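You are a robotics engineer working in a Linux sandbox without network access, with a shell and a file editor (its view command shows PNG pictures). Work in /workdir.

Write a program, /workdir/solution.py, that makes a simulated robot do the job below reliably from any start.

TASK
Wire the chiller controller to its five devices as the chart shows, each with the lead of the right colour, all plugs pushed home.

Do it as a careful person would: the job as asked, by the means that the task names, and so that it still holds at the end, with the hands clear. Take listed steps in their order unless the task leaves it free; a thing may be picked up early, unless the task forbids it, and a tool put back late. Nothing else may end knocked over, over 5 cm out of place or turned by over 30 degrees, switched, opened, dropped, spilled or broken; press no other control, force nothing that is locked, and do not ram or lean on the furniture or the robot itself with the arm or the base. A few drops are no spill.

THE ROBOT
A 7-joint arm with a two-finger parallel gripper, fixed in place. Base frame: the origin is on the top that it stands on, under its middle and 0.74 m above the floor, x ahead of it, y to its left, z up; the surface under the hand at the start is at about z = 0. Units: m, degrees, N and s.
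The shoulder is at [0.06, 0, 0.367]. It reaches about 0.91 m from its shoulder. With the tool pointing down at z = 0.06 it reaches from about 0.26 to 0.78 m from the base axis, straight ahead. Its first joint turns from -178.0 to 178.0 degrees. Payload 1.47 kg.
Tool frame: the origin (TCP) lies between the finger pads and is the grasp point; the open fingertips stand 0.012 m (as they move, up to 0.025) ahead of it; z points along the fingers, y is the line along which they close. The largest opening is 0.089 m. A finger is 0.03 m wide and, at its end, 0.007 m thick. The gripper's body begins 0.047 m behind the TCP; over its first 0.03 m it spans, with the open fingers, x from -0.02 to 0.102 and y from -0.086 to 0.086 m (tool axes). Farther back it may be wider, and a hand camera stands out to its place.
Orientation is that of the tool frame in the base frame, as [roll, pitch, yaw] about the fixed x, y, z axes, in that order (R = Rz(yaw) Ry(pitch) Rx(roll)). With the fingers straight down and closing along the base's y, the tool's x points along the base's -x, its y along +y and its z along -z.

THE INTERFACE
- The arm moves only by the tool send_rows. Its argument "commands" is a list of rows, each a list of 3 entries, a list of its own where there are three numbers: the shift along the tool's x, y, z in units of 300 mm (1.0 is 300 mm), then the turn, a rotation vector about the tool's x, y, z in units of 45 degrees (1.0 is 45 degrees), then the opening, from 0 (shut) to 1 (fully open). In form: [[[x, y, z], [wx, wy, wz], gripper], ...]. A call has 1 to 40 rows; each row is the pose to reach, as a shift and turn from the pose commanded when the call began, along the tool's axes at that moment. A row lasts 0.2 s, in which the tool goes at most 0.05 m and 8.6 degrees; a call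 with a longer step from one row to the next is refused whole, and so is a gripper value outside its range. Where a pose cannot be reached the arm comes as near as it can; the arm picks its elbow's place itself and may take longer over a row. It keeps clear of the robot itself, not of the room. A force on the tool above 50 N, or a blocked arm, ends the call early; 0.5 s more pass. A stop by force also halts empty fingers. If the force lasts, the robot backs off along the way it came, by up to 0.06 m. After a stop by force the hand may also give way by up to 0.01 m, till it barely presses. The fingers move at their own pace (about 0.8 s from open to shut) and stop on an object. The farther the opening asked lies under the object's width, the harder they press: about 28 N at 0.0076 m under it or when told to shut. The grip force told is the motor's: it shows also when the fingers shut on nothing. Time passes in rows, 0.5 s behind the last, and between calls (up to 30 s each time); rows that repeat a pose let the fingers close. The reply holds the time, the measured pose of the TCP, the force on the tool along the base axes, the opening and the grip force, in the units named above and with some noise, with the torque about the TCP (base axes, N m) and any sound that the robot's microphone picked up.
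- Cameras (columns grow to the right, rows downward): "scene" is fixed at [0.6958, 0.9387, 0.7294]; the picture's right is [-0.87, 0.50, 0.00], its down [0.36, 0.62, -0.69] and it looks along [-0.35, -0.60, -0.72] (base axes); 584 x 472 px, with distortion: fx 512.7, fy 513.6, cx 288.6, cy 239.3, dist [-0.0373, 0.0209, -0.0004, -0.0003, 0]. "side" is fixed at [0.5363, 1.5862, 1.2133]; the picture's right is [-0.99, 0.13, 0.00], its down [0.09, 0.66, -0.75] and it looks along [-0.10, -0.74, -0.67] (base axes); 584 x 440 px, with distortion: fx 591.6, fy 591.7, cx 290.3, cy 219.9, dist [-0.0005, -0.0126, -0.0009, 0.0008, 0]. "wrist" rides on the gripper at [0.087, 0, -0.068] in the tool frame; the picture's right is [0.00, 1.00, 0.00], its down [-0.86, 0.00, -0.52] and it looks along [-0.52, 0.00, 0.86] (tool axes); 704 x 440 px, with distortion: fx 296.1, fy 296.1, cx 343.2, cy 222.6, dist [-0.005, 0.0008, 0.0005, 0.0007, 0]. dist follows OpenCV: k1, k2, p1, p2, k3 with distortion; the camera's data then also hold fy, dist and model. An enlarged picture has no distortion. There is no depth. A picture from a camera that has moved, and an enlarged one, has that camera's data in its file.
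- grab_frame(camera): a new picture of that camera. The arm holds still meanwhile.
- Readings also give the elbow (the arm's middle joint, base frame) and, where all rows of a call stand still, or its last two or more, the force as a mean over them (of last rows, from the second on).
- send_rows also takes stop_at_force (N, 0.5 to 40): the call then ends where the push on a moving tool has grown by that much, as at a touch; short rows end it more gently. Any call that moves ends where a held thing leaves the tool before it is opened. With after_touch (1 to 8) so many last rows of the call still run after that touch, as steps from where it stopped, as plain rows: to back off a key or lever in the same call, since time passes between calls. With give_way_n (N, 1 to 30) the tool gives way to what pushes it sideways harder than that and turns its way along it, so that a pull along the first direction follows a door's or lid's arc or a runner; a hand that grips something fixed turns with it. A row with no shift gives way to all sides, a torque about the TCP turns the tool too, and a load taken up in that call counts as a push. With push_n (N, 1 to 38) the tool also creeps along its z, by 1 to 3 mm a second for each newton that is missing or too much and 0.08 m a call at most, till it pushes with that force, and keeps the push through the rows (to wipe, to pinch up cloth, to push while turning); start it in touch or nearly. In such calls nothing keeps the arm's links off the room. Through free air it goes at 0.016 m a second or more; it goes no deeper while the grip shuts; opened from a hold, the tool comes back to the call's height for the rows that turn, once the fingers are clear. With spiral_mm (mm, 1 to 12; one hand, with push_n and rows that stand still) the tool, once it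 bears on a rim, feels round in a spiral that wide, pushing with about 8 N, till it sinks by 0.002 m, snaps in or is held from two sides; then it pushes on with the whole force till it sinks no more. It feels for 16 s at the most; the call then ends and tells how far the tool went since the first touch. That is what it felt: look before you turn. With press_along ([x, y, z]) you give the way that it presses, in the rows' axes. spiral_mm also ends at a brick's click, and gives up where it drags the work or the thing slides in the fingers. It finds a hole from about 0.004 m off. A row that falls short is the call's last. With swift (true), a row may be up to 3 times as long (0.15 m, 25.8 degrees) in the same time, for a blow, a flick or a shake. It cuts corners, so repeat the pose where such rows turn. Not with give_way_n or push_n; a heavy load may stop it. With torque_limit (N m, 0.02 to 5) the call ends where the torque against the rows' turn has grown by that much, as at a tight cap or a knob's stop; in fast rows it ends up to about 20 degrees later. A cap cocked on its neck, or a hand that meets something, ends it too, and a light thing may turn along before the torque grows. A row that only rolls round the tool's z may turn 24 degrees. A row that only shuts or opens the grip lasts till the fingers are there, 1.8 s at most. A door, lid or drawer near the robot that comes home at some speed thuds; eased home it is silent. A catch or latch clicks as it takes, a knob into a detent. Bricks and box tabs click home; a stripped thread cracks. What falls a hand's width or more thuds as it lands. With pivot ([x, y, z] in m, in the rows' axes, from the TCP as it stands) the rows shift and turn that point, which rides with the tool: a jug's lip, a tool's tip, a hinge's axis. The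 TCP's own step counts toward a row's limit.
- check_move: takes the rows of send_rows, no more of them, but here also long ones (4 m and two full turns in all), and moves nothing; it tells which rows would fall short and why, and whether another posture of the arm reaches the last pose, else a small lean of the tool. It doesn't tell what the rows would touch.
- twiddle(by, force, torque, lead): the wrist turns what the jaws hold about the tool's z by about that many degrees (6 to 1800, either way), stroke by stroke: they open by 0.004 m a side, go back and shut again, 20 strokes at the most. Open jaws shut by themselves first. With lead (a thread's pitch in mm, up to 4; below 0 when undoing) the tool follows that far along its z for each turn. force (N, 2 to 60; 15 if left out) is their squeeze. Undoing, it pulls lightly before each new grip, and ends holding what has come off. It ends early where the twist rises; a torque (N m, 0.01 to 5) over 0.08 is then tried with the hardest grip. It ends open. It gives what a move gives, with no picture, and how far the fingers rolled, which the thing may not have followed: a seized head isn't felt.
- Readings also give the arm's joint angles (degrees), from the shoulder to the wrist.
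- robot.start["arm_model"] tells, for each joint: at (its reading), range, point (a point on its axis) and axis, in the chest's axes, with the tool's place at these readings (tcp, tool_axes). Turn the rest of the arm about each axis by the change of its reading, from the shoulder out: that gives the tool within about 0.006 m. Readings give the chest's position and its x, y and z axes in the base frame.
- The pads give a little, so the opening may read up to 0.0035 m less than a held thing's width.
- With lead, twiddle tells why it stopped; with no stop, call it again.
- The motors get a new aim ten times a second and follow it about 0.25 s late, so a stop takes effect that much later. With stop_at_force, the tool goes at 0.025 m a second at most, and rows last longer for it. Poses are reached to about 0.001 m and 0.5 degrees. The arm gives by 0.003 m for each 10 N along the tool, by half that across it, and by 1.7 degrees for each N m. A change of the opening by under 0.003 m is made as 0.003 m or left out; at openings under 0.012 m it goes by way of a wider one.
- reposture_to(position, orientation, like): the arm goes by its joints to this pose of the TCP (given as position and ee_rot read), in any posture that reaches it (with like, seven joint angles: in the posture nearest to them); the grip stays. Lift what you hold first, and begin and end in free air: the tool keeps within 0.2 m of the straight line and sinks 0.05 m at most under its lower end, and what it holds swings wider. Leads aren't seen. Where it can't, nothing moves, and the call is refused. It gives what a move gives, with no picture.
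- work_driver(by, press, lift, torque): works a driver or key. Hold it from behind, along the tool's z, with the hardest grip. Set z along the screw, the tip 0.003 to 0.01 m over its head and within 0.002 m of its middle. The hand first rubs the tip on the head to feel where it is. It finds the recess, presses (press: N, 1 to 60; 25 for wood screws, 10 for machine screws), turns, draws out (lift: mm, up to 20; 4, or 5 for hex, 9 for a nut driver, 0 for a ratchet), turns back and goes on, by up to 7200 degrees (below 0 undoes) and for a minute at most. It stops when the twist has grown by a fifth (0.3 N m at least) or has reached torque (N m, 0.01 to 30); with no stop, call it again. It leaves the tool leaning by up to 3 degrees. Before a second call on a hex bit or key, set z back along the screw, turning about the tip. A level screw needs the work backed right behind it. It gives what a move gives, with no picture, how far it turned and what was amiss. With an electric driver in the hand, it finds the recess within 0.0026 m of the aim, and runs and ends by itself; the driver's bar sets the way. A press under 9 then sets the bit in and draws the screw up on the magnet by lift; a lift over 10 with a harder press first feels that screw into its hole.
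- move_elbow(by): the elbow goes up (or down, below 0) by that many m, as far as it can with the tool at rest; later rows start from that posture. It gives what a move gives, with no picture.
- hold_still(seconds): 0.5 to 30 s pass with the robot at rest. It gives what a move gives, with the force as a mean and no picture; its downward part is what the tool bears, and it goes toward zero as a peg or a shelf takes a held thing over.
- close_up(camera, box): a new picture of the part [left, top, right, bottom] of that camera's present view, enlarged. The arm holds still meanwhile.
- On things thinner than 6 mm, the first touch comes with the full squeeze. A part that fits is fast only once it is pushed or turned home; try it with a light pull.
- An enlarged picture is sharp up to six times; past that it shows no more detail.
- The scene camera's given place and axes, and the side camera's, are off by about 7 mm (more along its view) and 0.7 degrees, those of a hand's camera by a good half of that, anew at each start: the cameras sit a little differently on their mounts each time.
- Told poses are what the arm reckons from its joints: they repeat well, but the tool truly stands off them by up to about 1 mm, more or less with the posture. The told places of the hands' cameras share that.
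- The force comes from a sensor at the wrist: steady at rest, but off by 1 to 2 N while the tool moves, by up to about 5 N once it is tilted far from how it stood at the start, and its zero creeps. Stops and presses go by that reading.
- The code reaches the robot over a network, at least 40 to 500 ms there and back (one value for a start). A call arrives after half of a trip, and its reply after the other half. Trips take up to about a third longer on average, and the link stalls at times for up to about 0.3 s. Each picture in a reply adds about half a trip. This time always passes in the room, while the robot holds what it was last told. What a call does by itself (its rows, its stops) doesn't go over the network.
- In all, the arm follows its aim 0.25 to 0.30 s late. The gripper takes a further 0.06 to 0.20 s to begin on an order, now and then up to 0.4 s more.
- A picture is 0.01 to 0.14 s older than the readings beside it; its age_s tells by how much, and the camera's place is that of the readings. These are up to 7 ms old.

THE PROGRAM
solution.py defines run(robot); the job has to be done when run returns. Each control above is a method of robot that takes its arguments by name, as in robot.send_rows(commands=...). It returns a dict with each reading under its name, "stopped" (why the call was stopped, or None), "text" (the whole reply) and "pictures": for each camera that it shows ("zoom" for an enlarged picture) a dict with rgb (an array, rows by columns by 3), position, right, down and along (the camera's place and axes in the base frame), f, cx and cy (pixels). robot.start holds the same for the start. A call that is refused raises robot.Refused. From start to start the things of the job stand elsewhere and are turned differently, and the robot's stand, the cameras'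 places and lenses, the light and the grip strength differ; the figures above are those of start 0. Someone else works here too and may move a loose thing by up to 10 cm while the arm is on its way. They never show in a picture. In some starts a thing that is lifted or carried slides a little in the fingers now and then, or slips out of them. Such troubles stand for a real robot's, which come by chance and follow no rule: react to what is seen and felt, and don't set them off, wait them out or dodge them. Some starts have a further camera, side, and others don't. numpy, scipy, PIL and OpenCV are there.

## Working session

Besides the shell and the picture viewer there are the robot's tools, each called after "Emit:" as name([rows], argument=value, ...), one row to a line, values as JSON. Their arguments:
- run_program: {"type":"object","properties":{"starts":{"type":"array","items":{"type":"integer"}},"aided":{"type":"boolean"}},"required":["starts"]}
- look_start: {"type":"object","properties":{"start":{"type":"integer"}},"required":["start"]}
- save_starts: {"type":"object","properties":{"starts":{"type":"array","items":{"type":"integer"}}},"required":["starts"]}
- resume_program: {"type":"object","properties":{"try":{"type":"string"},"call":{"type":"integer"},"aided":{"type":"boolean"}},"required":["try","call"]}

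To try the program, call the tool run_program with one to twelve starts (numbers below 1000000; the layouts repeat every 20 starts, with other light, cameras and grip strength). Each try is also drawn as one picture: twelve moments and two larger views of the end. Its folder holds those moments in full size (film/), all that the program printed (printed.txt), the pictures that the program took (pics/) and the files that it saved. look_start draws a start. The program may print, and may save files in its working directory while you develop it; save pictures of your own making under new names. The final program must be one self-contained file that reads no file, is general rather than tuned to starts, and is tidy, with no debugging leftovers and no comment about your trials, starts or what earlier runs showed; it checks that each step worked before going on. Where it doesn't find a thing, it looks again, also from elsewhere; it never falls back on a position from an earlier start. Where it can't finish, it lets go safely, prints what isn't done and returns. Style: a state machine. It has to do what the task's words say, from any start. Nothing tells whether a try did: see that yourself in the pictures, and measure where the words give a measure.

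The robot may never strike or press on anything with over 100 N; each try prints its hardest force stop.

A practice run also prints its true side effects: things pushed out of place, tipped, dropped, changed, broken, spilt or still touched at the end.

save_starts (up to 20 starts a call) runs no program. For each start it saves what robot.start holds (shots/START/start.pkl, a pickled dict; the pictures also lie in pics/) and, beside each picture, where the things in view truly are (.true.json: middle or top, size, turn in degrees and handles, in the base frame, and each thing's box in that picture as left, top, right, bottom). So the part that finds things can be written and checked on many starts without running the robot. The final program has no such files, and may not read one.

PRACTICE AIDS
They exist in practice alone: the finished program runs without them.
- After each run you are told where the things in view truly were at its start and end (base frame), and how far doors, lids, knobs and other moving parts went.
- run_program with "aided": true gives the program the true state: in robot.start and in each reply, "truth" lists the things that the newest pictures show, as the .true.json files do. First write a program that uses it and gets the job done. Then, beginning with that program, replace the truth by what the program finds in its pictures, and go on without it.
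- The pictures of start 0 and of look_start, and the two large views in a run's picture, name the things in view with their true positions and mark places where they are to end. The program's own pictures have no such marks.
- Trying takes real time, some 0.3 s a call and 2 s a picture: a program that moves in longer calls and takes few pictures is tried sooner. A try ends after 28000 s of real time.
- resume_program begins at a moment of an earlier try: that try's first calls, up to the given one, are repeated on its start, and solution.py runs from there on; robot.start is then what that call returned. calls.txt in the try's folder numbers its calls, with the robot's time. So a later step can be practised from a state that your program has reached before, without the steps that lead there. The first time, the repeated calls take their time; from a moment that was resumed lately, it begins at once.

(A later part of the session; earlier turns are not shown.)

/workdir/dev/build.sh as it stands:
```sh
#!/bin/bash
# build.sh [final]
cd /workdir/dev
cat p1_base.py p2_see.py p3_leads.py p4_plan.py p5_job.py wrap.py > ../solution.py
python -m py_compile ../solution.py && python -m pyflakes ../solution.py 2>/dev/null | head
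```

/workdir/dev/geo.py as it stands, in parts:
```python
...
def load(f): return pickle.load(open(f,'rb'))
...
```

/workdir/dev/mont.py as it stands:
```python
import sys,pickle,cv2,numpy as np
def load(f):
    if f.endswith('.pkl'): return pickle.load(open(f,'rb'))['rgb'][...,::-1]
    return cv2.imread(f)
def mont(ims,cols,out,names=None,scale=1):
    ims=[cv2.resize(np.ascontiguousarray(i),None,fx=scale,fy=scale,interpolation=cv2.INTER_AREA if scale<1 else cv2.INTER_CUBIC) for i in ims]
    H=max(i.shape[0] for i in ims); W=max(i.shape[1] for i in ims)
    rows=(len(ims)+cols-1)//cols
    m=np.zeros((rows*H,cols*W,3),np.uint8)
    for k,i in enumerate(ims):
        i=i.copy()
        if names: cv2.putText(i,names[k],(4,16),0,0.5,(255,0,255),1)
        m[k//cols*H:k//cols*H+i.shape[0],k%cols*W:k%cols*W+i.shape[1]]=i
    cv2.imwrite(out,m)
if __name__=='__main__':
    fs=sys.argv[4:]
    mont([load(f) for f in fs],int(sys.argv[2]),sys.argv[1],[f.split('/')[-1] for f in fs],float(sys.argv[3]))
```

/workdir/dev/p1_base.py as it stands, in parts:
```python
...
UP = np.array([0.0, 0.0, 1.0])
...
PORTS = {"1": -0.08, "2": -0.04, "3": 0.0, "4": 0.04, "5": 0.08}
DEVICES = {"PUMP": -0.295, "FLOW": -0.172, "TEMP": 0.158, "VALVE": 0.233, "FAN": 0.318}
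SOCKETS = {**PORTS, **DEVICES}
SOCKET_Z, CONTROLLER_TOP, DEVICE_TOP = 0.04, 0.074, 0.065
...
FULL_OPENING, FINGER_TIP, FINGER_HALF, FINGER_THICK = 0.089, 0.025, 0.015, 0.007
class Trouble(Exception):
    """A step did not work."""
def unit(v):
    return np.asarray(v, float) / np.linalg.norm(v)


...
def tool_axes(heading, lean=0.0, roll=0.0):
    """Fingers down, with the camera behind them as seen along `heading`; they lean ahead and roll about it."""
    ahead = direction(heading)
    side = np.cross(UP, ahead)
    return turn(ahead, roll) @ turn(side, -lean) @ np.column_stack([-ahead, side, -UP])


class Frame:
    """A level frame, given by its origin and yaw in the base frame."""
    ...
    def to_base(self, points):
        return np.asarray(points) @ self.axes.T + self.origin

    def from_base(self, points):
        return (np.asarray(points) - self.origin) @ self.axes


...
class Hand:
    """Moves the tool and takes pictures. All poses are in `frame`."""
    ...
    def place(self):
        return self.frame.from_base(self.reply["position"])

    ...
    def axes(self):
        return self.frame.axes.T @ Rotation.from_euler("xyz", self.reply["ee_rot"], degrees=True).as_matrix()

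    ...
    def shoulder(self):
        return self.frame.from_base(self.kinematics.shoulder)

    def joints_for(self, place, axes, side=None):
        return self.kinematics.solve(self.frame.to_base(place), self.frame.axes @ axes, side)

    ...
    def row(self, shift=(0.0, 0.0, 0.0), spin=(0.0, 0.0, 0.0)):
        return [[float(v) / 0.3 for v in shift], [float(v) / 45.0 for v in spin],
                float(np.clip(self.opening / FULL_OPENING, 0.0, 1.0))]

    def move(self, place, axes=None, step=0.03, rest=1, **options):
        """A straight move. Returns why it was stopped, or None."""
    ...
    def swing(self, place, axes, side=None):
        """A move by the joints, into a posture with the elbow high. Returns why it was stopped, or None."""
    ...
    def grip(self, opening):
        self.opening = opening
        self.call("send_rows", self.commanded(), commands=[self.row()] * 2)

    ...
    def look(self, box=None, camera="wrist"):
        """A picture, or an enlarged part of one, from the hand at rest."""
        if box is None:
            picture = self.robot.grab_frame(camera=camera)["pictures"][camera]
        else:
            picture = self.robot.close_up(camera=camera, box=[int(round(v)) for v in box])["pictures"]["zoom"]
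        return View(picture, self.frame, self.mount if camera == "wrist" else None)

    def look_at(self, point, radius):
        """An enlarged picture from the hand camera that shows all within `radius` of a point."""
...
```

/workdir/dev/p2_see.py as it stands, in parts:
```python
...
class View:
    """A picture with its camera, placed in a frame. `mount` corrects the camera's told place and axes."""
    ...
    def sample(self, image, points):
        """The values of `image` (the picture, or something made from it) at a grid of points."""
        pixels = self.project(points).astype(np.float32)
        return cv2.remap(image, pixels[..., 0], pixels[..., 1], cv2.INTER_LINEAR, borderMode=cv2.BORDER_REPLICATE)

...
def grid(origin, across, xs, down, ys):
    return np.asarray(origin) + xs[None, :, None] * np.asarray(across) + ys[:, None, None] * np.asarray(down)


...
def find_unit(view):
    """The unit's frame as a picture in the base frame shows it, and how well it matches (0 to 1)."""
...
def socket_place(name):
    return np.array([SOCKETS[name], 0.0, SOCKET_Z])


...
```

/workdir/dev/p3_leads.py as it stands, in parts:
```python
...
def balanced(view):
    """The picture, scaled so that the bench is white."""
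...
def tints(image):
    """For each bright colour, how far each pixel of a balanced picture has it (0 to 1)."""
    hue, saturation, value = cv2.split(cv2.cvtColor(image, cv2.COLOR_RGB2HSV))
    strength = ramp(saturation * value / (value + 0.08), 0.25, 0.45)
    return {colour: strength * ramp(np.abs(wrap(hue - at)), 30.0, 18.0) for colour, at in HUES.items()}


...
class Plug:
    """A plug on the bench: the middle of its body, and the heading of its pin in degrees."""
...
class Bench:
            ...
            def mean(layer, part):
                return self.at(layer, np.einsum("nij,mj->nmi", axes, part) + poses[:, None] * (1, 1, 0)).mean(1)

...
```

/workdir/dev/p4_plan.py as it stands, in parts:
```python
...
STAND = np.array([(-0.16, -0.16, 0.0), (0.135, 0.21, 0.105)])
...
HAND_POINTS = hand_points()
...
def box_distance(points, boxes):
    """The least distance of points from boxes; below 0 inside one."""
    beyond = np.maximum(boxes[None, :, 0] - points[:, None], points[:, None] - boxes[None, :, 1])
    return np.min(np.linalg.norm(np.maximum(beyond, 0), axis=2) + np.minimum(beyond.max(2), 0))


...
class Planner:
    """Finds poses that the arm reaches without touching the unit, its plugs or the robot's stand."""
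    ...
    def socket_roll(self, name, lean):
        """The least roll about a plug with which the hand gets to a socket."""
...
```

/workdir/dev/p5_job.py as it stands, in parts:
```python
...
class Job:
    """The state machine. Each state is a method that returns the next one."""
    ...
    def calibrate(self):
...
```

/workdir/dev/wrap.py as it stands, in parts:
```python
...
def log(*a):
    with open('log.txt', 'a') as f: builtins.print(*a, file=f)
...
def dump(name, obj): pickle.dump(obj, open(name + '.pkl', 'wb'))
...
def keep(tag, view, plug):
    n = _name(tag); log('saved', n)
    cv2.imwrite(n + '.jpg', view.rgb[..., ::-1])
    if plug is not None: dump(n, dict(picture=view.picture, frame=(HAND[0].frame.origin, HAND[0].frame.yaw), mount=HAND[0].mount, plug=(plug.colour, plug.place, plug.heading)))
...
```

View /workdir/tmp/m.png

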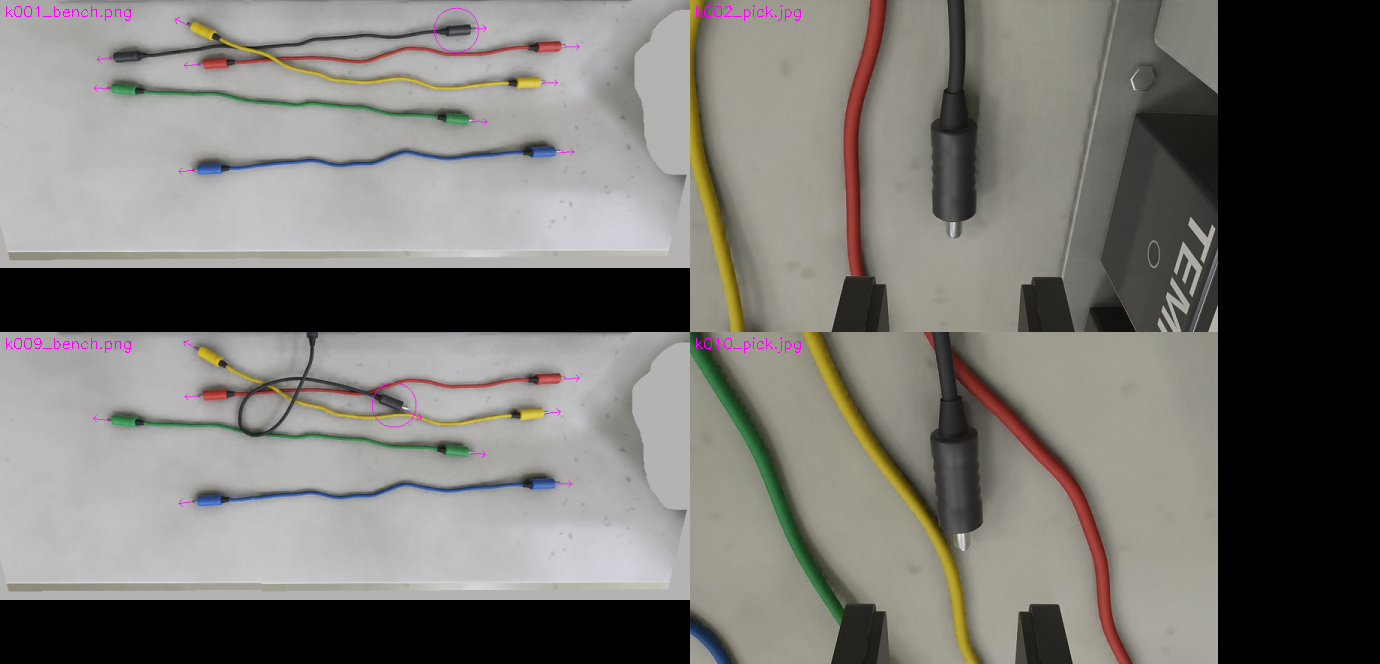

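```bash
cd /workdir; cat dev/dl.py; grep -h "^fit" runs/01[2-4]*/log.txt; grep -h "meet the robot" runs/*/log.txt | cut -c1-140 | awk '{print $1,$2,$3,$4,$5,$6,$7,$8,$9,$10}' | head -20; grep -l "meet the robot" runs/*/log.txt; ls shots | tr '\n' ' '; ls shots/2; sed -n 76,82p runs/014_start2/calls.txt | cut -c1-600
```

```text
import pickle,glob,sys
exec(open('/workdir/dev/p1_base.py').read()); exec(open('/workdir/dev/p2_see.py').read()); exec(open('/workdir/dev/p3_leads.py').read())
from mont import mont
np.set_printoptions(precision=4,suppress=True,linewidth=200)
def data(run):
    d=pickle.load(open(f'/workdir/runs/{run}/data.pkl','rb')); d['F']=Frame(*d['frame']); return d
COL={'red':(0,0,255),'yellow':(0,220,220),'green':(0,200,0),'blue':(255,80,0),'black':(0,0,0)}
def draw(b,plugs,both=True):
    im=np.clip(b.image[...,::-1]*190,0,255).astype(np.uint8).copy(); cl=np.full(im.shape,255.,np.float32)
    for c,m in b.maps.items(): cl=cl*(1-m[...,None])+m[...,None]*np.array(COL[c],np.float32)
    cl[~b.known]=200; cl=cl.astype(np.uint8).copy()
    px=lambda p: tuple(int(round(v)) for v in ((p-b.corner)/b.STEP)[:2])
    for p in plugs:
        cv2.arrowedLine(cl,px(p.place),px(p.place+0.035*p.axis),(255,0,255),1)
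    im=im[::-1].copy(); cl=cl[::-1].copy()
    for p in plugs: u,v=px(p.place); cv2.putText(cl,'%.2f'%p.score,(u,len(cl)-v-10),0,.35,(120,0,120))
    return np.hstack([im,cl]) if both else cl
fit [ 0.5159  0.1913 -0.0001] 225.0967372696271 [ 7.1772  0.412   1.3047 -2.5791  0.6041  7.1934] 0.00018683420199401476 29 shoulder [ 0.4571 -0.1878  0.3671]
fit [ 0.2616 -0.517   0.0004] 134.9539716589997 [ 0.4895  3.223   0.5661  0.6893 -1.7703 -5.5608] 0.00014654578238861065 27 shoulder [ 0.5082 -0.2227  0.3667]
fit [ 0.3745 -0.4032 -0.0003] 315.07484008036425 [1.0228 0.4289 1.0803 9.0382 4.6537 7.3033] 0.00010255993768310266 27 shoulder [-0.5074  0.0632  0.3674]
fit [ 0.2613 -0.517  -0.0002] 134.91738963994766 [ 0.7174  3.2265  1.0709  1.6201 -3.5584 -5.0637] 0.0001542439536452566 27 shoulder [ 0.5082 -0.2226  0.3673]
fit [ 0.516   0.1914 -0.0004] 225.06158764704088 [ 7.0286  0.5421  1.3833 -1.4847  1.8516  7.4592] 0.00016615190553585866 29 shoulder [ 0.4573 -0.1876  0.3674]
fit [ 0.2617 -0.517   0.0005] 134.9204362205367 [ 0.5972  2.9904  0.3417 -0.0235 -1.8594 -5.0172] 0.00012039100828699637 27 shoulder [ 0.5084 -0.2223  0.3666]
fit [ 0.4451  0.333  -0.0003] 225.08962610877353 [ 2.9486 -4.0347  5.4207  9.412   4.5734  6.008 ] 0.00018412506683434154 30 shoulder [ 0.5076 -0.0378  0.3673]
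fit [ 0.5152  0.2621 -0.0004] 225.00555571122024 [-0.1437  0.6267  0.6784 -6.8771  3.6058  3.0783] 0.00011496777457020747 27 shoulder [ 0.5072 -0.1366  0.3674]
#127 send 13 {'stop_at_force': 3} t200.4 p[ 250. -203. 25.9]
#33 send 5 t52.0 p[ 243.7 -210.3 405.3] F[-0.6 0.4
#79 send 6 t144.1 p[ 306.4 -129.2 130.6] F[ 0.1
#81 send 12 t145.5 p[ 306.4 -129.2 130.7] F[ 0.4
#83 send 19 t146.8 p[ 306.4 -129.2 130.7] F[ 0.1
#87 send 6 t154.6 p[ 306.5 -114. 128.3] F[ 0.4
#89 send 11 t156.1 p[ 306.6 -113.9 128.4] F[ 0.3
#91 send 17 t157.3 p[ 306.6 -113.9 128.4] F[ 0.3
#95 send 6 t165.2 p[ 307.2 -105.9 127.9] F[ 0.6
#97 send 10 t166.6 p[ 307.3 -105.9 127.9] F[ 0.6
#99 send 16 t167.9 p[ 307.3 -105.9 127.9] F[ 0.4
#103 send 6 t175.8 p[307.1 -99.3 127.6] F[ 0.1 -0.2
runs/011_start0/log.txt
runs/012_start13/log.txt
runs/014_start2/log.txt
0 1 10 11 12 13 14 15 16 17 18 19 2 3 4 5 6 7 8 9 pics
start.pkl
76 138.6 s send_rows
77 140.4 s send_rows
78 143.2 s reposture_to
79 144.1 s send_rows
80 144.2 s close_up
81 145.5 s send_rows
82 145.7 s close_up
```

```bash
cd /workdir; python dev/mont.py tmp/m.png 2 1 shots/2/pics/000_scene.png $(ls shots/2/pics/*side.png shots/2/pics/*wrist.png 2>/dev/null)
```

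```text
(no output)
```

View /workdir/tmp/m.png

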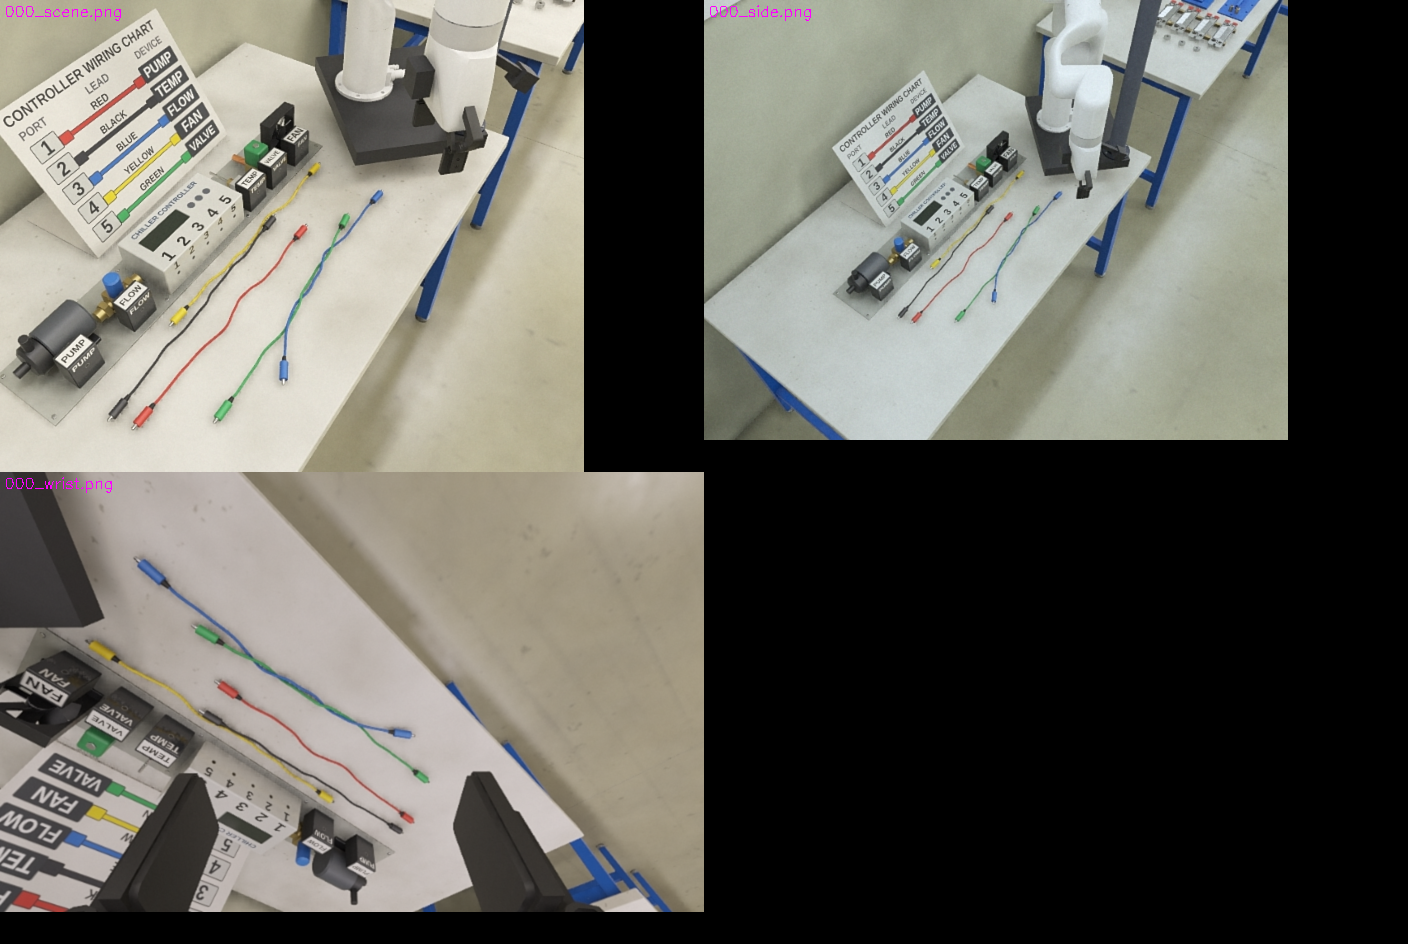

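```bash
cd /workdir; cat > dev/lay.py <<'E'
import pickle,sys,os
for p in ('p1_base','p2_see','p3_leads','p4_plan'): exec(open(f'/workdir/dev/{p}.py').read())
np.set_printoptions(precision=3,suppress=True,linewidth=200)
class R: pass
def layout(s):
    r=R(); r.start=pickle.load(open(f'/workdir/shots/{s}/start.pkl','rb')); h=Hand(r)
    f=f'/workdir/tmp/frame{s}.pkl'
    if not os.path.exists(f):
        fr,m=find_unit(View(r.start['pictures']['scene'],Frame())); pickle.dump((fr.origin,fr.yaw,m),open(f,'wb'))
    o,y,m=pickle.load(open(f,'rb')); h.frame=Frame(o,y); h.match=m
    return h
E
cat > dev/t5.py <<'E'
exec(open('/workdir/dev/lay.py').read())
for s in range(20):
    h=layout(s); P=Planner(h,{})
    cs=h.frame.from_base([(.125,.2,0),(.125,-.15,0)])[:,:2]; c=cs[np.abs(cs[:,0]).argmin()]
    name='FAN' if h.shoulder[0]>0 else 'PUMP'; out=[]
    for lean in (0,10,20):
        try: roll=P.socket_roll(name,lean)
        except Trouble: out.append('none'); continue
        ax=tool_axes(90,lean,roll)
        d=[box_distance(h.frame.to_base(socket_place(name)+(0,y,z)-0.019*ax[:,2]+HAND_POINTS@ax.T),STAND[None])*1000 for y,z in ((-.019,0),(-.047,0),(-.125,.025))]
        out.append(f'r{roll} {np.round(d)}')
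    print(s,f'{h.match:.2f} yaw {h.frame.yaw:.0f}',h.shoulder[:2],c,*out)
E
python dev/t5.py
```

```text
0 0.81 yaw 225 [ 0.503 -0.095] [ 0.316 -0.191] r-15 [36. 16.  8.] r-10 [22.  3.  2.] r-10 [11. -5. -3.]
1 0.86 yaw 225 [ 0.461 -0.185] [ 0.273 -0.28 ] r-20 [74. 54. 28.] r-25 [66. 46. 10.] r-20 [52. 33. -9.]
2 0.85 yaw 225 [ 0.514 -0.04 ] [ 0.327 -0.135] r-10 [  3.   3. -17.] r-10 [ -9.  -5. -17.] r-5 [-12. -14. -17.]
3 0.86 yaw 225 [ 0.509 -0.128] [ 0.322 -0.224] r-15 [64. 44. 28.] r-10 [50. 31.  9.] r-10 [38. 19. -5.]
4 0.86 yaw 225 [ 0.464 -0.136] [ 0.277 -0.23 ] r-25 [45. 25. 10.] r-20 [29. 10. -2.] r-20 [ 20.   0. -16.]
5 0.86 yaw 225 [ 0.502 -0.129] [ 0.315 -0.224] r-15 [59. 40. 26.] r-15 [49. 29. 10.] r-10 [34. 14. -6.]
6 0.85 yaw 314 [-0.516  0.05 ] [-0.363 -0.008] r5 [ 1. 12. 72.] r0 [-2. 15. 74.] r0 [ 3. 23. 82.]
7 0.85 yaw 225 [ 0.47  -0.089] [ 0.283 -0.185] r-20 [ 13.   3. -19.] r-20 [  1. -15. -20.] r-15 [-10. -30. -23.]
8 0.87 yaw 225 [ 0.459 -0.077] [ 0.271 -0.171] r-25 [  2.   2. -35.] r-20 [-15. -15. -36.] r-20 [-26. -34. -37.]
9 0.86 yaw 225 [ 0.522 -0.193] [ 0.335 -0.287] r-10 [114.  94.  48.] r-10 [105.  85.  31.] r-10 [92. 72. 22.]
10 0.87 yaw 225 [ 0.506 -0.138] [ 0.318 -0.232] r-15 [67. 48. 28.] r-15 [57. 37. 10.] r-10 [ 41.  22. -10.]
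11 0.85 yaw 225 [ 0.514 -0.201] [ 0.326 -0.296] r-10 [114.  94.  48.] r-10 [105.  85.  31.] r-10 [92. 72. 23.]
12 0.84 yaw 225 [ 0.5   -0.037] [ 0.313 -0.133] r-15 [  3.   3. -24.] r-10 [-16. -12. -25.] r-10 [-18. -20. -26.]
13 0.85 yaw 134 [ 0.504 -0.201] [ 0.351 -0.142] r-10 [23. 15. -2.] r-15 [17. 15. -2.] r-10 [ 6. 10. -4.]
14 0.85 yaw 225 [ 0.512 -0.08 ] [ 0.324 -0.175] r-10 [27.  7.  2.] r-10 [17. -3. -2.] r-10 [  6. -10.  -6.]
15 0.78 yaw 226 [ 0.473 -0.224] [ 0.285 -0.317] r-15 [105.  85.  41.] r-20 [98. 78. 24.] r-20 [87. 67. 12.]
16 0.86 yaw 225 [ 0.46  -0.174] [ 0.273 -0.269] r-25 [70. 50. 22.] r-25 [57. 37.  5.] r-20 [44. 24. -9.]
17 0.86 yaw 225 [ 0.511 -0.17 ] [ 0.324 -0.266] r-10 [91. 71. 33.] r-10 [82. 62. 12.] r-10 [69. 50. -0.]
18 0.81 yaw 225 [ 0.476 -0.178] [ 0.289 -0.275] r-20 [80. 61. 29.] r-20 [69. 49. 10.] r-15 [ 55.  35. -10.]
19 0.85 yaw 225 [ 0.443 -0.198] [ 0.254 -0.292] r-25 [74. 54. 25.] r-25 [61. 42.  9.] r-25 [51. 31. -8.]
```

```bash
cd /workdir; cat > dev/e8.py <<'E'

def run(robot):
    job = Job(robot); h = job.hand
    h.frame, match = find_unit(View(robot.start["pictures"]["scene"], Frame()))
    h.move(np.r_[h.place[:2], 0.38])
    h.swing(np.array([0, -0.13, 0.33]), tool_axes(90, -18))
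    v = h.look(); keep('top', v, Plug('red', UP, 0))
    h.frame, match = find_unit(View(v.picture, Frame()))
    h.swing(np.array([0, -0.06, 0.30]), tool_axes(90, 35))
    keep('chart', h.look(), Plug('red', UP, 0))
    keep('chartz', h.look((140, 30, 560, 292)), Plug('red', UP, 0))
    job.calibrate()
    name = 'FAN' if h.shoulder[0] > 0 else 'PUMP'
    t = job.towards
    h.opening = 0.014
    h.swing(np.array([SOCKETS[name] - 0.05 * t, -0.05, 0.15]), tool_axes(90, 0, -25 * t))
    first = True
    for lean in (-8, 0, 10, 20):
        for roll in (-5, -15, -25, -35):
            out = []
            for y in (-0.019, -0.033, -0.047):
                ax = tool_axes(90, lean, roll * t)
                home = socket_place(name) + (0, y, 0) - 0.0185 * ax[:, 2]
                dz = np.arange(0.05, -0.0201, -0.002)
                spin = Rotation.from_matrix(h.axes.T @ ax).as_rotvec(degrees=True)
                rows = [h.row(h.axes.T @ (home + d * UP - h.place), spin) for d in dz]
                txt = robot._r.check_move(commands=rows)['text']
                if first: log(txt[:900]); first = False
                import re
                m = re.search(r'rows? (\d+)', txt)
                model = box_distance(h.frame.to_base(home + HAND_POINTS @ ax.T), STAND[None])
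                j = h.joints_for(home, ax, job.planner.side)
                out.append(f"{'ok' if not m else int(dz[int(m.group(1)) - 1] * 1000)}{'B' if 'body' in txt else ''}(m{model*1000:.0f} J{'-' if j is None else int(j[3])})")
            log('RES', lean, roll, *out)
E
cd dev; cat p1_base.py p2_see.py p3_leads.py p4_plan.py p5_job.py e8.py wrap.py > ../solution.py
```

```text
(no output)
```

Emit:
run_program(starts=[8,12])

```text
start 8: the program ran to its end; ended at 33 s after 72 calls; force stops 0; side effects: none; picture: runs/015_start8/film.png
truly, at the start (base frame, m): red lead middle [0.33, 0.212, 0.003]; red plug middle [0.49, 0.362, 0.007], turned -47.0 degrees; red plug middle [0.169, 0.061, 0.007], turned -46.0 degrees; blue lead middle [0.245, 0.386, 0.003]; blue plug middle [0.412, 0.529, 0.007], turned 130.0 degrees; blue plug middle [0.079, 0.243, 0.007], turned -49.0 degrees; black lead middle [0.421, 0.33, 0.003]; black plug middle [0.573, 0.489, 0.007], turned -44.0 degrees; black plug middle [0.267, 0.173, 0.007], turned 136.0 degrees; green lead middle [0.345, 0.44, 0.003]; green plug middle [0.513, 0.581, 0.007], turned -52.0 degrees; green plug middle [0.17, 0.309, 0.007], turned 120.0 degrees; yellow lead middle [0.373, 0.397, 0.003]; yellow plug middle [0.536, 0.545, 0.007], turned 132.0 degrees; yellow plug middle [0.212, 0.248, 0.007], turned -47.0 degrees
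truly, at the end (base frame, m): red lead middle [0.33, 0.212, 0.003]; red plug middle [0.49, 0.362, 0.007], turned -47.0 degrees; red plug middle [0.169, 0.061, 0.007], turned -46.0 degrees; blue lead middle [0.245, 0.386, 0.003]; blue plug middle [0.412, 0.529, 0.007], turned 130.0 degrees; blue plug middle [0.079, 0.243, 0.007], turned -49.0 degrees; black lead middle [0.421, 0.33, 0.003]; black plug middle [0.573, 0.489, 0.007], turned -44.0 degrees; black plug middle [0.267, 0.173, 0.007], turned 136.0 degrees; green lead middle [0.345, 0.44, 0.003]; green plug middle [0.513, 0.581, 0.007], turned -52.0 degrees; green plug middle [0.17, 0.309, 0.007], turned 120.0 degrees; yellow lead middle [0.373, 0.397, 0.003]; yellow plug middle [0.536, 0.545, 0.007], turned 132.0 degrees; yellow plug middle [0.212, 0.248, 0.007], turned -47.0 degrees; wiring chart middle [0.634, 0.049, 0.133], turned -134.0 degrees

start 12: the program ran to its end; ended at 43 s after 72 calls; force stops 0; side effects: none; picture: runs/015_start12/film.png
truly, at the start (base frame, m): red lead middle [0.363, 0.387, 0.003]; red plug middle [0.518, 0.542, 0.007], turned -45.0 degrees; red plug middle [0.207, 0.231, 0.007], turned -45.0 degrees; blue lead middle [0.304, 0.527, 0.003]; blue plug middle [0.474, 0.667, 0.007], turned 129.0 degrees; blue plug middle [0.134, 0.388, 0.007], turned -50.0 degrees; black lead middle [0.45, 0.431, 0.003]; black plug middle [0.603, 0.588, 0.007], turned -45.0 degrees; black plug middle [0.294, 0.276, 0.007], turned 135.0 degrees; green lead middle [0.281, 0.419, 0.003]; green plug middle [0.428, 0.583, 0.007], turned -42.0 degrees; green plug middle [0.133, 0.257, 0.007], turned 138.0 degrees; yellow lead middle [0.371, 0.463, 0.003]; yellow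 plug middle [0.519, 0.625, 0.007], turned 138.0 degrees; yellow plug middle [0.224, 0.3, 0.007], turned -42.0 degrees; wiring chart middle [0.611, 0.111, 0.133], turned -139.0 degrees
truly, at the end (base frame, m): red lead middle [0.363, 0.387, 0.003]; red plug middle [0.518, 0.542, 0.007], turned -45.0 degrees; red plug middle [0.207, 0.231, 0.007], turned -45.0 degrees; blue lead middle [0.304, 0.527, 0.003]; blue plug middle [0.474, 0.667, 0.007], turned 129.0 degrees; blue plug middle [0.134, 0.388, 0.007], turned -50.0 degrees; black lead middle [0.45, 0.431, 0.003]; black plug middle [0.603, 0.588, 0.007], turned -45.0 degrees; black plug middle [0.294, 0.276, 0.007], turned 135.0 degrees; green lead middle [0.281, 0.419, 0.003]; green plug middle [0.428, 0.583, 0.007], turned -42.0 degrees; green plug middle [0.133, 0.257, 0.007], turned 138.0 degrees; yellow lead middle [0.371, 0.463, 0.003]; yellow plug middle [0.519, 0.625, 0.007], turned 138.0 degrees; yellow plug middle [0.224, 0.3, 0.007], turned -42.0 degrees; wiring chart middle [0.611, 0.111, 0.133], turned -139.0 degrees
```

```bash
cd /workdir; grep -m1 -A3 "check_move\|row " runs/015_start8/log.txt | cut -c1-700; grep RES runs/015_start8/log.txt; echo; grep RES runs/015_start12/log.txt; python dev/mont.py tmp/m.png 2 1 runs/015_start8/k00[123]*.jpg runs/015_start12/k003*.jpg
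```

```text
every row is in reach
RES -8 -5 ok(m16 J-) ok(m13 J-) ok(m6 J-)
RES -8 -15 ok(m18 J174) ok(m16 J175) ok(m14 J176)
RES -8 -25 ok(m23 J166) ok(m16 J167) ok(m14 J167)
RES -8 -5 ok(m16 J-) ok(m13 J-) ok(m6 J-)
RES -8 -15 ok(m18 J174) ok(m16 J175) ok(m14 J176)
RES -8 -25 ok(m23 J166) ok(m16 J167) ok(m14 J167)
RES -8 -35 ok(m29 J157) ok(m20 J158) ok(m13 J159)
RES 0 -5 ok(m2 J-) 50(m2 J-) 50(m-1 J-)
RES 0 -15 ok(m3 J176) ok(m3 J-) -20B(m3 J-)
RES 0 -25 ok(m7 J168) ok(m2 J168) ok(m2 J169)
RES 0 -35 ok(m15 J159) ok(m5 J159) ok(m-1 J160)
RES 10 -5 50(m-17 J175) 50(m-17 J176) 50(m-17 J-)
RES 10 -15 -6B(m-12 J175) -2B(m-16 J175) 0B(m-16 J176)
RES 10 -25 -18B(m-6 J168) -2B(m-15 J169) 3B(m-15 J169)
RES 10 -35 ok(m-0 J160) -8B(m-10 J160) 5B(m-17 J160)
RES 20 -5 50(m-24 J176) 50(m-34 J176) 50(m-38 J-)
RES 20 -15 17B(m-20 J173) 19B(m-30 J173) 19B(m-35 J173)
RES 20 -25 17B(m-17 J167) 23B(m-27 J167) 23B(m-34 J167)
RES 20 -35 17B(m-13 J160) 27B(m-23 J160) 29B(m-33 J159)

RES -8 -5 ok(m16 J173) ok(m13 J173) ok(m6 J173)
RES -8 -15 ok(m18 J168) ok(m16 J168) ok(m14 J168)
RES -8 -25 ok(m23 J159) ok(m16 J159) ok(m15 J160)
RES -8 -35 ok(m29 J150) ok(m23 J150) ok(m22 J150)
RES 0 -5 ok(m2 J-) ok(m2 J-) ok(m1 J-)
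RES 0 -15 ok(m3 J169) ok(m3 J169) ok(m3 J169)
RES 0 -25 ok(m7 J160) ok(m4 J160) ok(m3 J160)
RES 0 -35 ok(m15 J150) ok(m13 J150) ok(m12 J150)
RES 10 -5 -6B(m-17 J172) -6B(m-14 J172) -2B(m-11 J172)
RES 10 -15 -6B(m-11 J168) -6B(m-10 J168) -18B(m-7 J167)
RES 10 -25 ok(m-5 J159) ok(m-3 J159) ok(m-1 J159)
RES 10 -35 ok(m1 J150) ok(m3 J150) ok(m6 J150)
RES 20 -5 13B(m-14 J169) 13B(m-15 J169) 5B(m-16 J169)
RES 20 -15 15B(m-10 J165) 9B(m-11 J164) 0B(m-11 J164)
RES 20 -25 13B(m-6 J158) ok(m-6 J157) ok(m-6 J156)
RES 20 -35 ok(m-3 J149) ok(m-2 J149) ok(m-1 J148)
```

View /workdir/tmp/m.png

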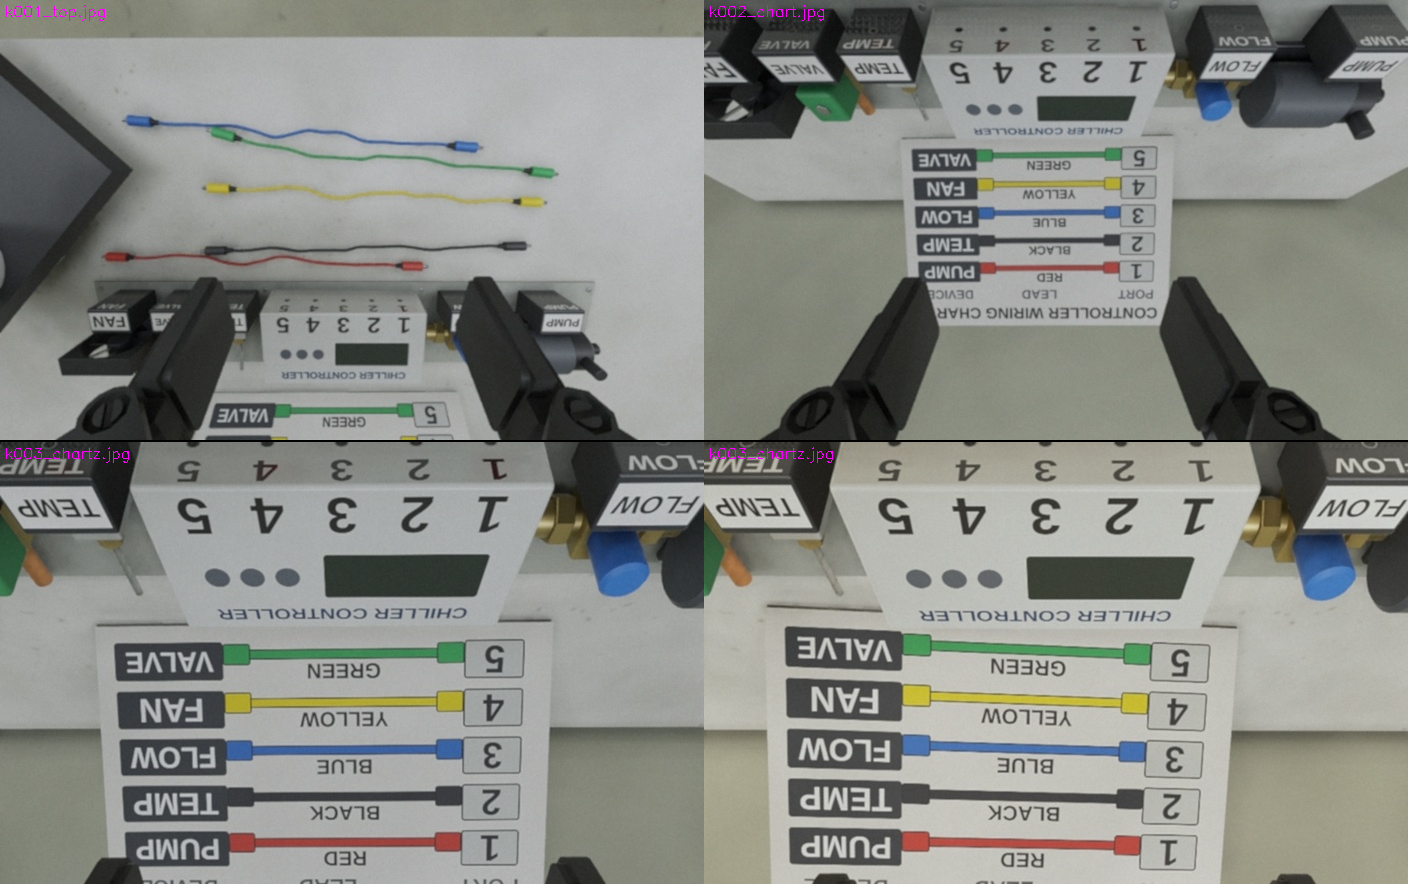

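```bash
cd /workdir
cat > dev/p3b_chart.py <<'E'


# ------------------------------------------------------------------------------------ reading the chart

def chart_bars(view):
    """For each colour, the pixels at which its bar on the chart ends: at the port and at the device."""
    image, bars = balanced(view), {}
    for colour, layer in tints(image).items():
        count, labels, stats, _ = cv2.connectedComponentsWithStats((layer > 0.5).astype(np.uint8))
        if count < 2 or stats[1:, cv2.CC_STAT_WIDTH].max() < 50:
            raise Trouble("the chart is not in view")
        rows, columns = np.nonzero(labels == 1 + stats[1:, cv2.CC_STAT_WIDTH].argmax())
        ends = np.array([columns.max(), columns.min()])
        bars[colour] = np.column_stack([ends, np.polyval(np.polyfit(columns, rows, 1), ends)])

    def brightness(bar):
        x, y = np.clip(np.linspace(*bar, 40)[2:-2].round(), 0, view.size - 1).astype(int).T
        return np.percentile(image[y, x].max(1), 90)

    stack = sorted(bars.values(), key=lambda bar: bar[:, 1].mean())
    bars["black"] = min((a + share * (b - a) for a, b in zip(stack, stack[1:]) for share in (-1.0, 0.5, 2.0)),
                        key=brightness)
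    return bars


def lettering(ink):
    """The writing on a patch that is bright where the ink is, cut out and scaled for comparing."""
    ink = ink - np.percentile(ink, 10)
    rows, columns = np.nonzero(ink > 0.5 * np.percentile(ink, 98))
    if len(rows) == 0:
        raise Trouble("a label is blank")
    word = cv2.resize(ink[rows.min():rows.max() + 1, columns.min():columns.max() + 1], (64, 24))
    word = cv2.GaussianBlur(word, (0, 0), 1.5).ravel()
    return (word - word.mean()) / (np.linalg.norm(word - word.mean()) + 1e-6)


def read_chart(chart, panel):
    """The port and the device of each colour: the chart's writing, matched to the labels on top of the unit."""
    bars, grey, span = chart_bars(chart), chart.grey(), np.linspace(-1, 1, 90)
    pitch = np.ptp([bar[:, 1].mean() for bar in bars.values()]) / (len(bars) - 1)

    def on_chart(bar, middle, half):
        along = bar[1] - bar[0]
        down = 0.3 * pitch * unit((-along[1], along[0]))
        pixels = grid(bar[0] + middle * along, half * along, span, down, span).astype(np.float32)
        return cv2.remap(grey, pixels[..., 0], pixels[..., 1], cv2.INTER_LINEAR, borderMode=cv2.BORDER_REPLICATE)

    def on_top(x, z, half):
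        return panel.sample(panel.grey(), grid((x, 0.017, z), (half, 0, 0), span, (0, -0.0115, 0), span))

    def match(written, labels, names):
        scores = np.array([lettering(w) for w in written]) @ np.array([lettering(w) for w in labels]).T
        log(scores.round(2))
        if sorted(scores.argmax(1)) != list(range(len(names))) or scores.max(1).min() < 0.6:
            raise Trouble("the chart cannot be read")
        return [list(names)[k] for k in scores.argmax(1)]

    ports = match([-on_chart(bar, -0.125, 0.085) for bar in bars.values()],
                  [-on_top(x, CONTROLLER_TOP, 0.013) for x in PORTS.values()], PORTS)
    devices = match([on_chart(bar, 1.22, 0.205) for bar in bars.values()],
                    [-on_top(x, DEVICE_TOP, 0.0225) for x in DEVICES.values()], DEVICES)
    return dict(zip(bars, zip(ports, devices)))
E
cat > dev/e9.py <<'E'

def run(robot):
    job = Job(robot); h = job.hand
    h.frame, match = find_unit(View(robot.start["pictures"]["scene"], Frame()))
    h.move(np.r_[h.place[:2], 0.38])
    h.swing(np.array([0, -0.13, 0.33]), tool_axes(90, -18))
    h.frame, match = find_unit(View(h.look().picture, Frame()))
    job.calibrate(); h.grip(FULL_OPENING)
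    h.swing(np.array([0, -0.10, 0.32]), tool_axes(90, 40))
    v = h.look(); keep('chart', v, Plug('red', UP, 0))
    keep('chartz', h.look((170, 50, 520, 269)), Plug('red', UP, 0))
    for x in (-0.23, 0, 0.24): keep('label', h.look_at(np.array([x, 0.017, 0.07]), 0.075), Plug('red', UP, 0))
E
cd dev; sed -i 's/p3_leads.py p4_plan.py/p3_leads.py p3b_chart.py p4_plan.py/' build.sh; sed -i "s/'p3_leads','p4_plan'/'p3_leads','p3b_chart','p4_plan'/" lay.py; cat p1_base.py p2_see.py p3_leads.py p4_plan.py p5_job.py e9.py wrap.py > ../solution.py
```

```text
(no output)
```

Emit:
run_program(starts=[6,7,13])

```text
start 6: the program ran to its end; ended at 30 s after 28 calls; force stops 0; side effects: none; picture: runs/016_start6/film.png
truly, at the start (base frame, m): red lead middle [0.356, -0.517, 0.003]; red plug middle [0.201, -0.361, 0.007], turned 45.0 degrees; red plug middle [0.511, -0.673, 0.007], turned 45.0 degrees; blue lead middle [0.26, -0.598, 0.003]; blue plug middle [0.085, -0.465, 0.007], turned -128.0 degrees; blue plug middle [0.435, -0.731, 0.007], turned 53.0 degrees; black lead middle [0.287, -0.379, 0.003]; black plug middle [0.125, -0.23, 0.007], turned 47.0 degrees; black plug middle [0.447, -0.53, 0.007], turned -133.0 degrees; green lead middle [0.168, -0.434, 0.004]; green plug middle [0.024, -0.269, 0.007], turned 41.0 degrees; green plug middle [0.314, -0.598, 0.007], turned -129.0 degrees; yellow lead middle [0.223, -0.486, 0.003]; yellow plug middle [0.09, -0.311, 0.007], turned -139.0 degrees; yellow plug middle [0.36, -0.657, 0.007], turned 46.0 degrees
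truly, at the end (base frame, m): red lead middle [0.356, -0.517, 0.003]; red plug middle [0.201, -0.361, 0.007], turned 45.0 degrees; red plug middle [0.511, -0.673, 0.007], turned 45.0 degrees; blue lead middle [0.26, -0.598, 0.003]; blue plug middle [0.085, -0.465, 0.007], turned -128.0 degrees; blue plug middle [0.435, -0.731, 0.007], turned 53.0 degrees; black lead middle [0.287, -0.379, 0.003]; black plug middle [0.125, -0.23, 0.007], turned 47.0 degrees; black plug middle [0.447, -0.53, 0.007], turned -133.0 degrees; green lead middle [0.168, -0.434, 0.004]; green plug middle [0.024, -0.269, 0.007], turned 41.0 degrees; green plug middle [0.314, -0.598, 0.007], turned -129.0 degrees; yellow lead middle [0.223, -0.486, 0.003]; yellow plug middle [0.09, -0.311, 0.007], turned -139.0 degrees; yellow plug middle [0.36, -0.657, 0.007], turned 46.0 degrees; wiring chart middle [0.528, -0.167, 0.133], turned -47.0 degrees

start 7: the program ran to its end; ended at 31 s after 27 calls; force stops 0; side effects: none; picture: runs/016_start7/film.png
truly, at the start (base frame, m): red lead middle [0.318, 0.279, 0.003]; red plug middle [0.466, 0.441, 0.007], turned 124.0 degrees; red plug middle [0.172, 0.114, 0.007], turned 136.0 degrees; blue lead middle [0.274, 0.451, 0.003]; blue plug middle [0.445, 0.588, 0.007], turned 128.0 degrees; blue plug middle [0.102, 0.314, 0.007], turned -51.0 degrees; black lead middle [0.481, 0.353, 0.003]; black plug middle [0.637, 0.508, 0.007], turned -45.0 degrees; black plug middle [0.323, 0.2, 0.007], turned 135.0 degrees; green lead middle [0.412, 0.419, 0.003]; green plug middle [0.582, 0.559, 0.007], turned -51.0 degrees; green plug middle [0.241, 0.282, 0.007], turned 129.0 degrees; yellow lead middle [0.386, 0.324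, 0.003]; yellow plug middle [0.536, 0.485, 0.007], turned 137.0 degrees; yellow plug middle [0.235, 0.165, 0.007], turned -45.0 degrees; wiring chart middle [0.68, 0.101, 0.133], turned -134.0 degrees
truly, at the end (base frame, m): red lead middle [0.318, 0.279, 0.003]; red plug middle [0.466, 0.441, 0.007], turned 124.0 degrees; red plug middle [0.172, 0.114, 0.007], turned 136.0 degrees; blue lead middle [0.274, 0.451, 0.003]; blue plug middle [0.445, 0.588, 0.007], turned 128.0 degrees; blue plug middle [0.102, 0.314, 0.007], turned -51.0 degrees; black lead middle [0.481, 0.353, 0.003]; black plug middle [0.637, 0.508, 0.007], turned -45.0 degrees; black plug middle [0.323, 0.2, 0.007], turned 135.0 degrees; green lead middle [0.412, 0.419, 0.003]; green plug middle [0.582, 0.559, 0.007], turned -51.0 degrees; green plug middle [0.241, 0.282, 0.007], turned 129.0 degrees; yellow lead middle [0.386, 0.324, 0.003]; yellow plug middle [0.536, 0.485, 0.007], turned 137.0 degrees; yellow plug middle [0.235, 0.165, 0.007], turned -45.0 degrees; wiring chart middle [0.68, 0.101, 0.133], turned -134.0 degrees

start 13: the program ran to its end; ended at 34 s after 28 calls; force stops 0; side effects: none; picture: runs/016_start13/film.png
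truly, at the start (base frame, m): red lead middle [0.288, -0.421, 0.003]; red plug middle [0.451, -0.569, 0.007], turned 48.0 degrees; red plug middle [0.125, -0.273, 0.007], turned -132.0 degrees; blue lead middle [0.392, -0.328, 0.003]; blue plug middle [0.555, -0.475, 0.007], turned 47.0 degrees; blue plug middle [0.229, -0.18, 0.007], turned -132.0 degrees; black lead middle [0.359, -0.516, 0.003]; black plug middle [0.527, -0.658, 0.007], turned -131.0 degrees; black plug middle [0.194, -0.372, 0.007], turned 49.0 degrees; green lead middle [0.418, -0.461, 0.003]; green plug middle [0.56, -0.629, 0.007], turned -141.0 degrees; green plug middle [0.278, -0.292, 0.007], turned 40.0 degrees; yellow lead middle [0.323, -0.422, 0.005]; yellow plug middle [0.432, -0.611, 0.007], turned -163.0 degrees; yellow plug middle [0.178, -0.259, 0.007], turned 47.0 degrees; wiring chart middle [0.145, -0.763, 0.133], turned 139.0 degrees
truly, at the end (base frame, m): red lead middle [0.288, -0.421, 0.003]; red plug middle [0.451, -0.569, 0.007], turned 48.0 degrees; red plug middle [0.125, -0.273, 0.007], turned -132.0 degrees; blue lead middle [0.392, -0.328, 0.003]; blue plug middle [0.555, -0.475, 0.007], turned 47.0 degrees; blue plug middle [0.229, -0.18, 0.007], turned -132.0 degrees; black lead middle [0.359, -0.516, 0.003]; black plug middle [0.527, -0.658, 0.007], turned -131.0 degrees; black plug middle [0.194, -0.372, 0.007], turned 49.0 degrees; green lead middle [0.418, -0.461, 0.003]; green plug middle [0.56, -0.629, 0.007], turned -141.0 degrees; green plug middle [0.278, -0.292, 0.007], turned 40.0 degrees; yellow lead middle [0.323, -0.422, 0.005]; yellow plug middle [0.432, -0.611, 0.007], turned -163.0 degrees; yellow plug middle [0.178, -0.259, 0.007], turned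 47.0 degrees; wiring chart middle [0.145, -0.763, 0.133], turned 139.0 degrees
```

```bash
cd /workdir; cat > dev/t6.py <<'E'
exec(open('/workdir/dev/lay.py').read())
import glob
from mont import mont
def log(*a): print(*a)
def V(f):
    d=pickle.load(open(f,'rb')); return View(d['picture'],Frame(*d['frame']),d['mount'])
for s in (6,7,13):
    fs=sorted(glob.glob(f'/workdir/runs/016_start{s}/k*.pkl'))
    full,z=V(fs[0]),V(fs[1])
    for c in (full,z):
        try: print(read_chart(c,full))
        except Trouble as e: print(e)
E
python dev/t6.py | cut -c1-150 | paste -sd' ' | sed 's/  */ /g; s/}/}\n/g' ; python dev/mont.py tmp/m.png 2 0.9 runs/016_start{6,7}/k00[12]*.jpg
```

```text
[[ 0.86 0.38 0.22 0.11 -0.03] [ 0.53 0.01 -0.1 0.13 0.08] [ 0.57 0.18 -0.16 0.19 -0.28] [-0.14 0.15 0.53 0.23 0.27] [ 0.61 0.21 -0.11 0.06 -0.25]] the chart cannot be read [[ 0.68 0.1 -0.1 0.11 -0.24] [ 0.5 0.1 0.05 0.34 -0.07] [ 0.59 0.21 -0.11 0.24 -0.26] [ 0.52 0.18 -0.1 0.25 -0.25] [ 0.51 0.12 -0.14 0.13 -0.31]] the chart cannot be read [[ 0.86 0.37 0.24 0.2 -0.08] [-0.21 -0.17 0.05 0.88 -0.09] [-0.06 0.01 0.4 0.07 0.59] [-0.07 0.37 0.76 0.34 0.25] [ 0.17 0.8 0.42 -0.04 -0.2 ]] the chart cannot be read [[ 0.88 0.3 0.13 0.04 -0.09] [-0.11 0.08 0.35 0.24 -0. ] [ 0.41 0.03 -0.15 0.43 -0.35] [-0.19 0.04 0.18 0.12 -0.19] [ 0.12 0.29 0.22 0.21 -0.35]] the chart cannot be read [[ 0.73 0.15 -0.15 -0.02 -0.25] [ 0.55 0.07 -0.04 0.26 -0.04] [ 0.61 0.28 -0.12 0.1 -0.21] [ 0.57 0.18 -0.21 0.22 -0.31] [ 0.57 0.15 -0.17 0.1 -0.22]] the chart cannot be read [[ 0.7 0.13 -0.17 0.03 -0.27] [ 0.52 0.05 -0.07 0.25 -0.06] [ 0.58 0.28 -0.11 0.2 -0.27] [ 0.53 0.14 -0.21 0.27 -0.31] [ 0.53 0.13 -0.17 0.12 -0.23]] the chart cannot be read
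```

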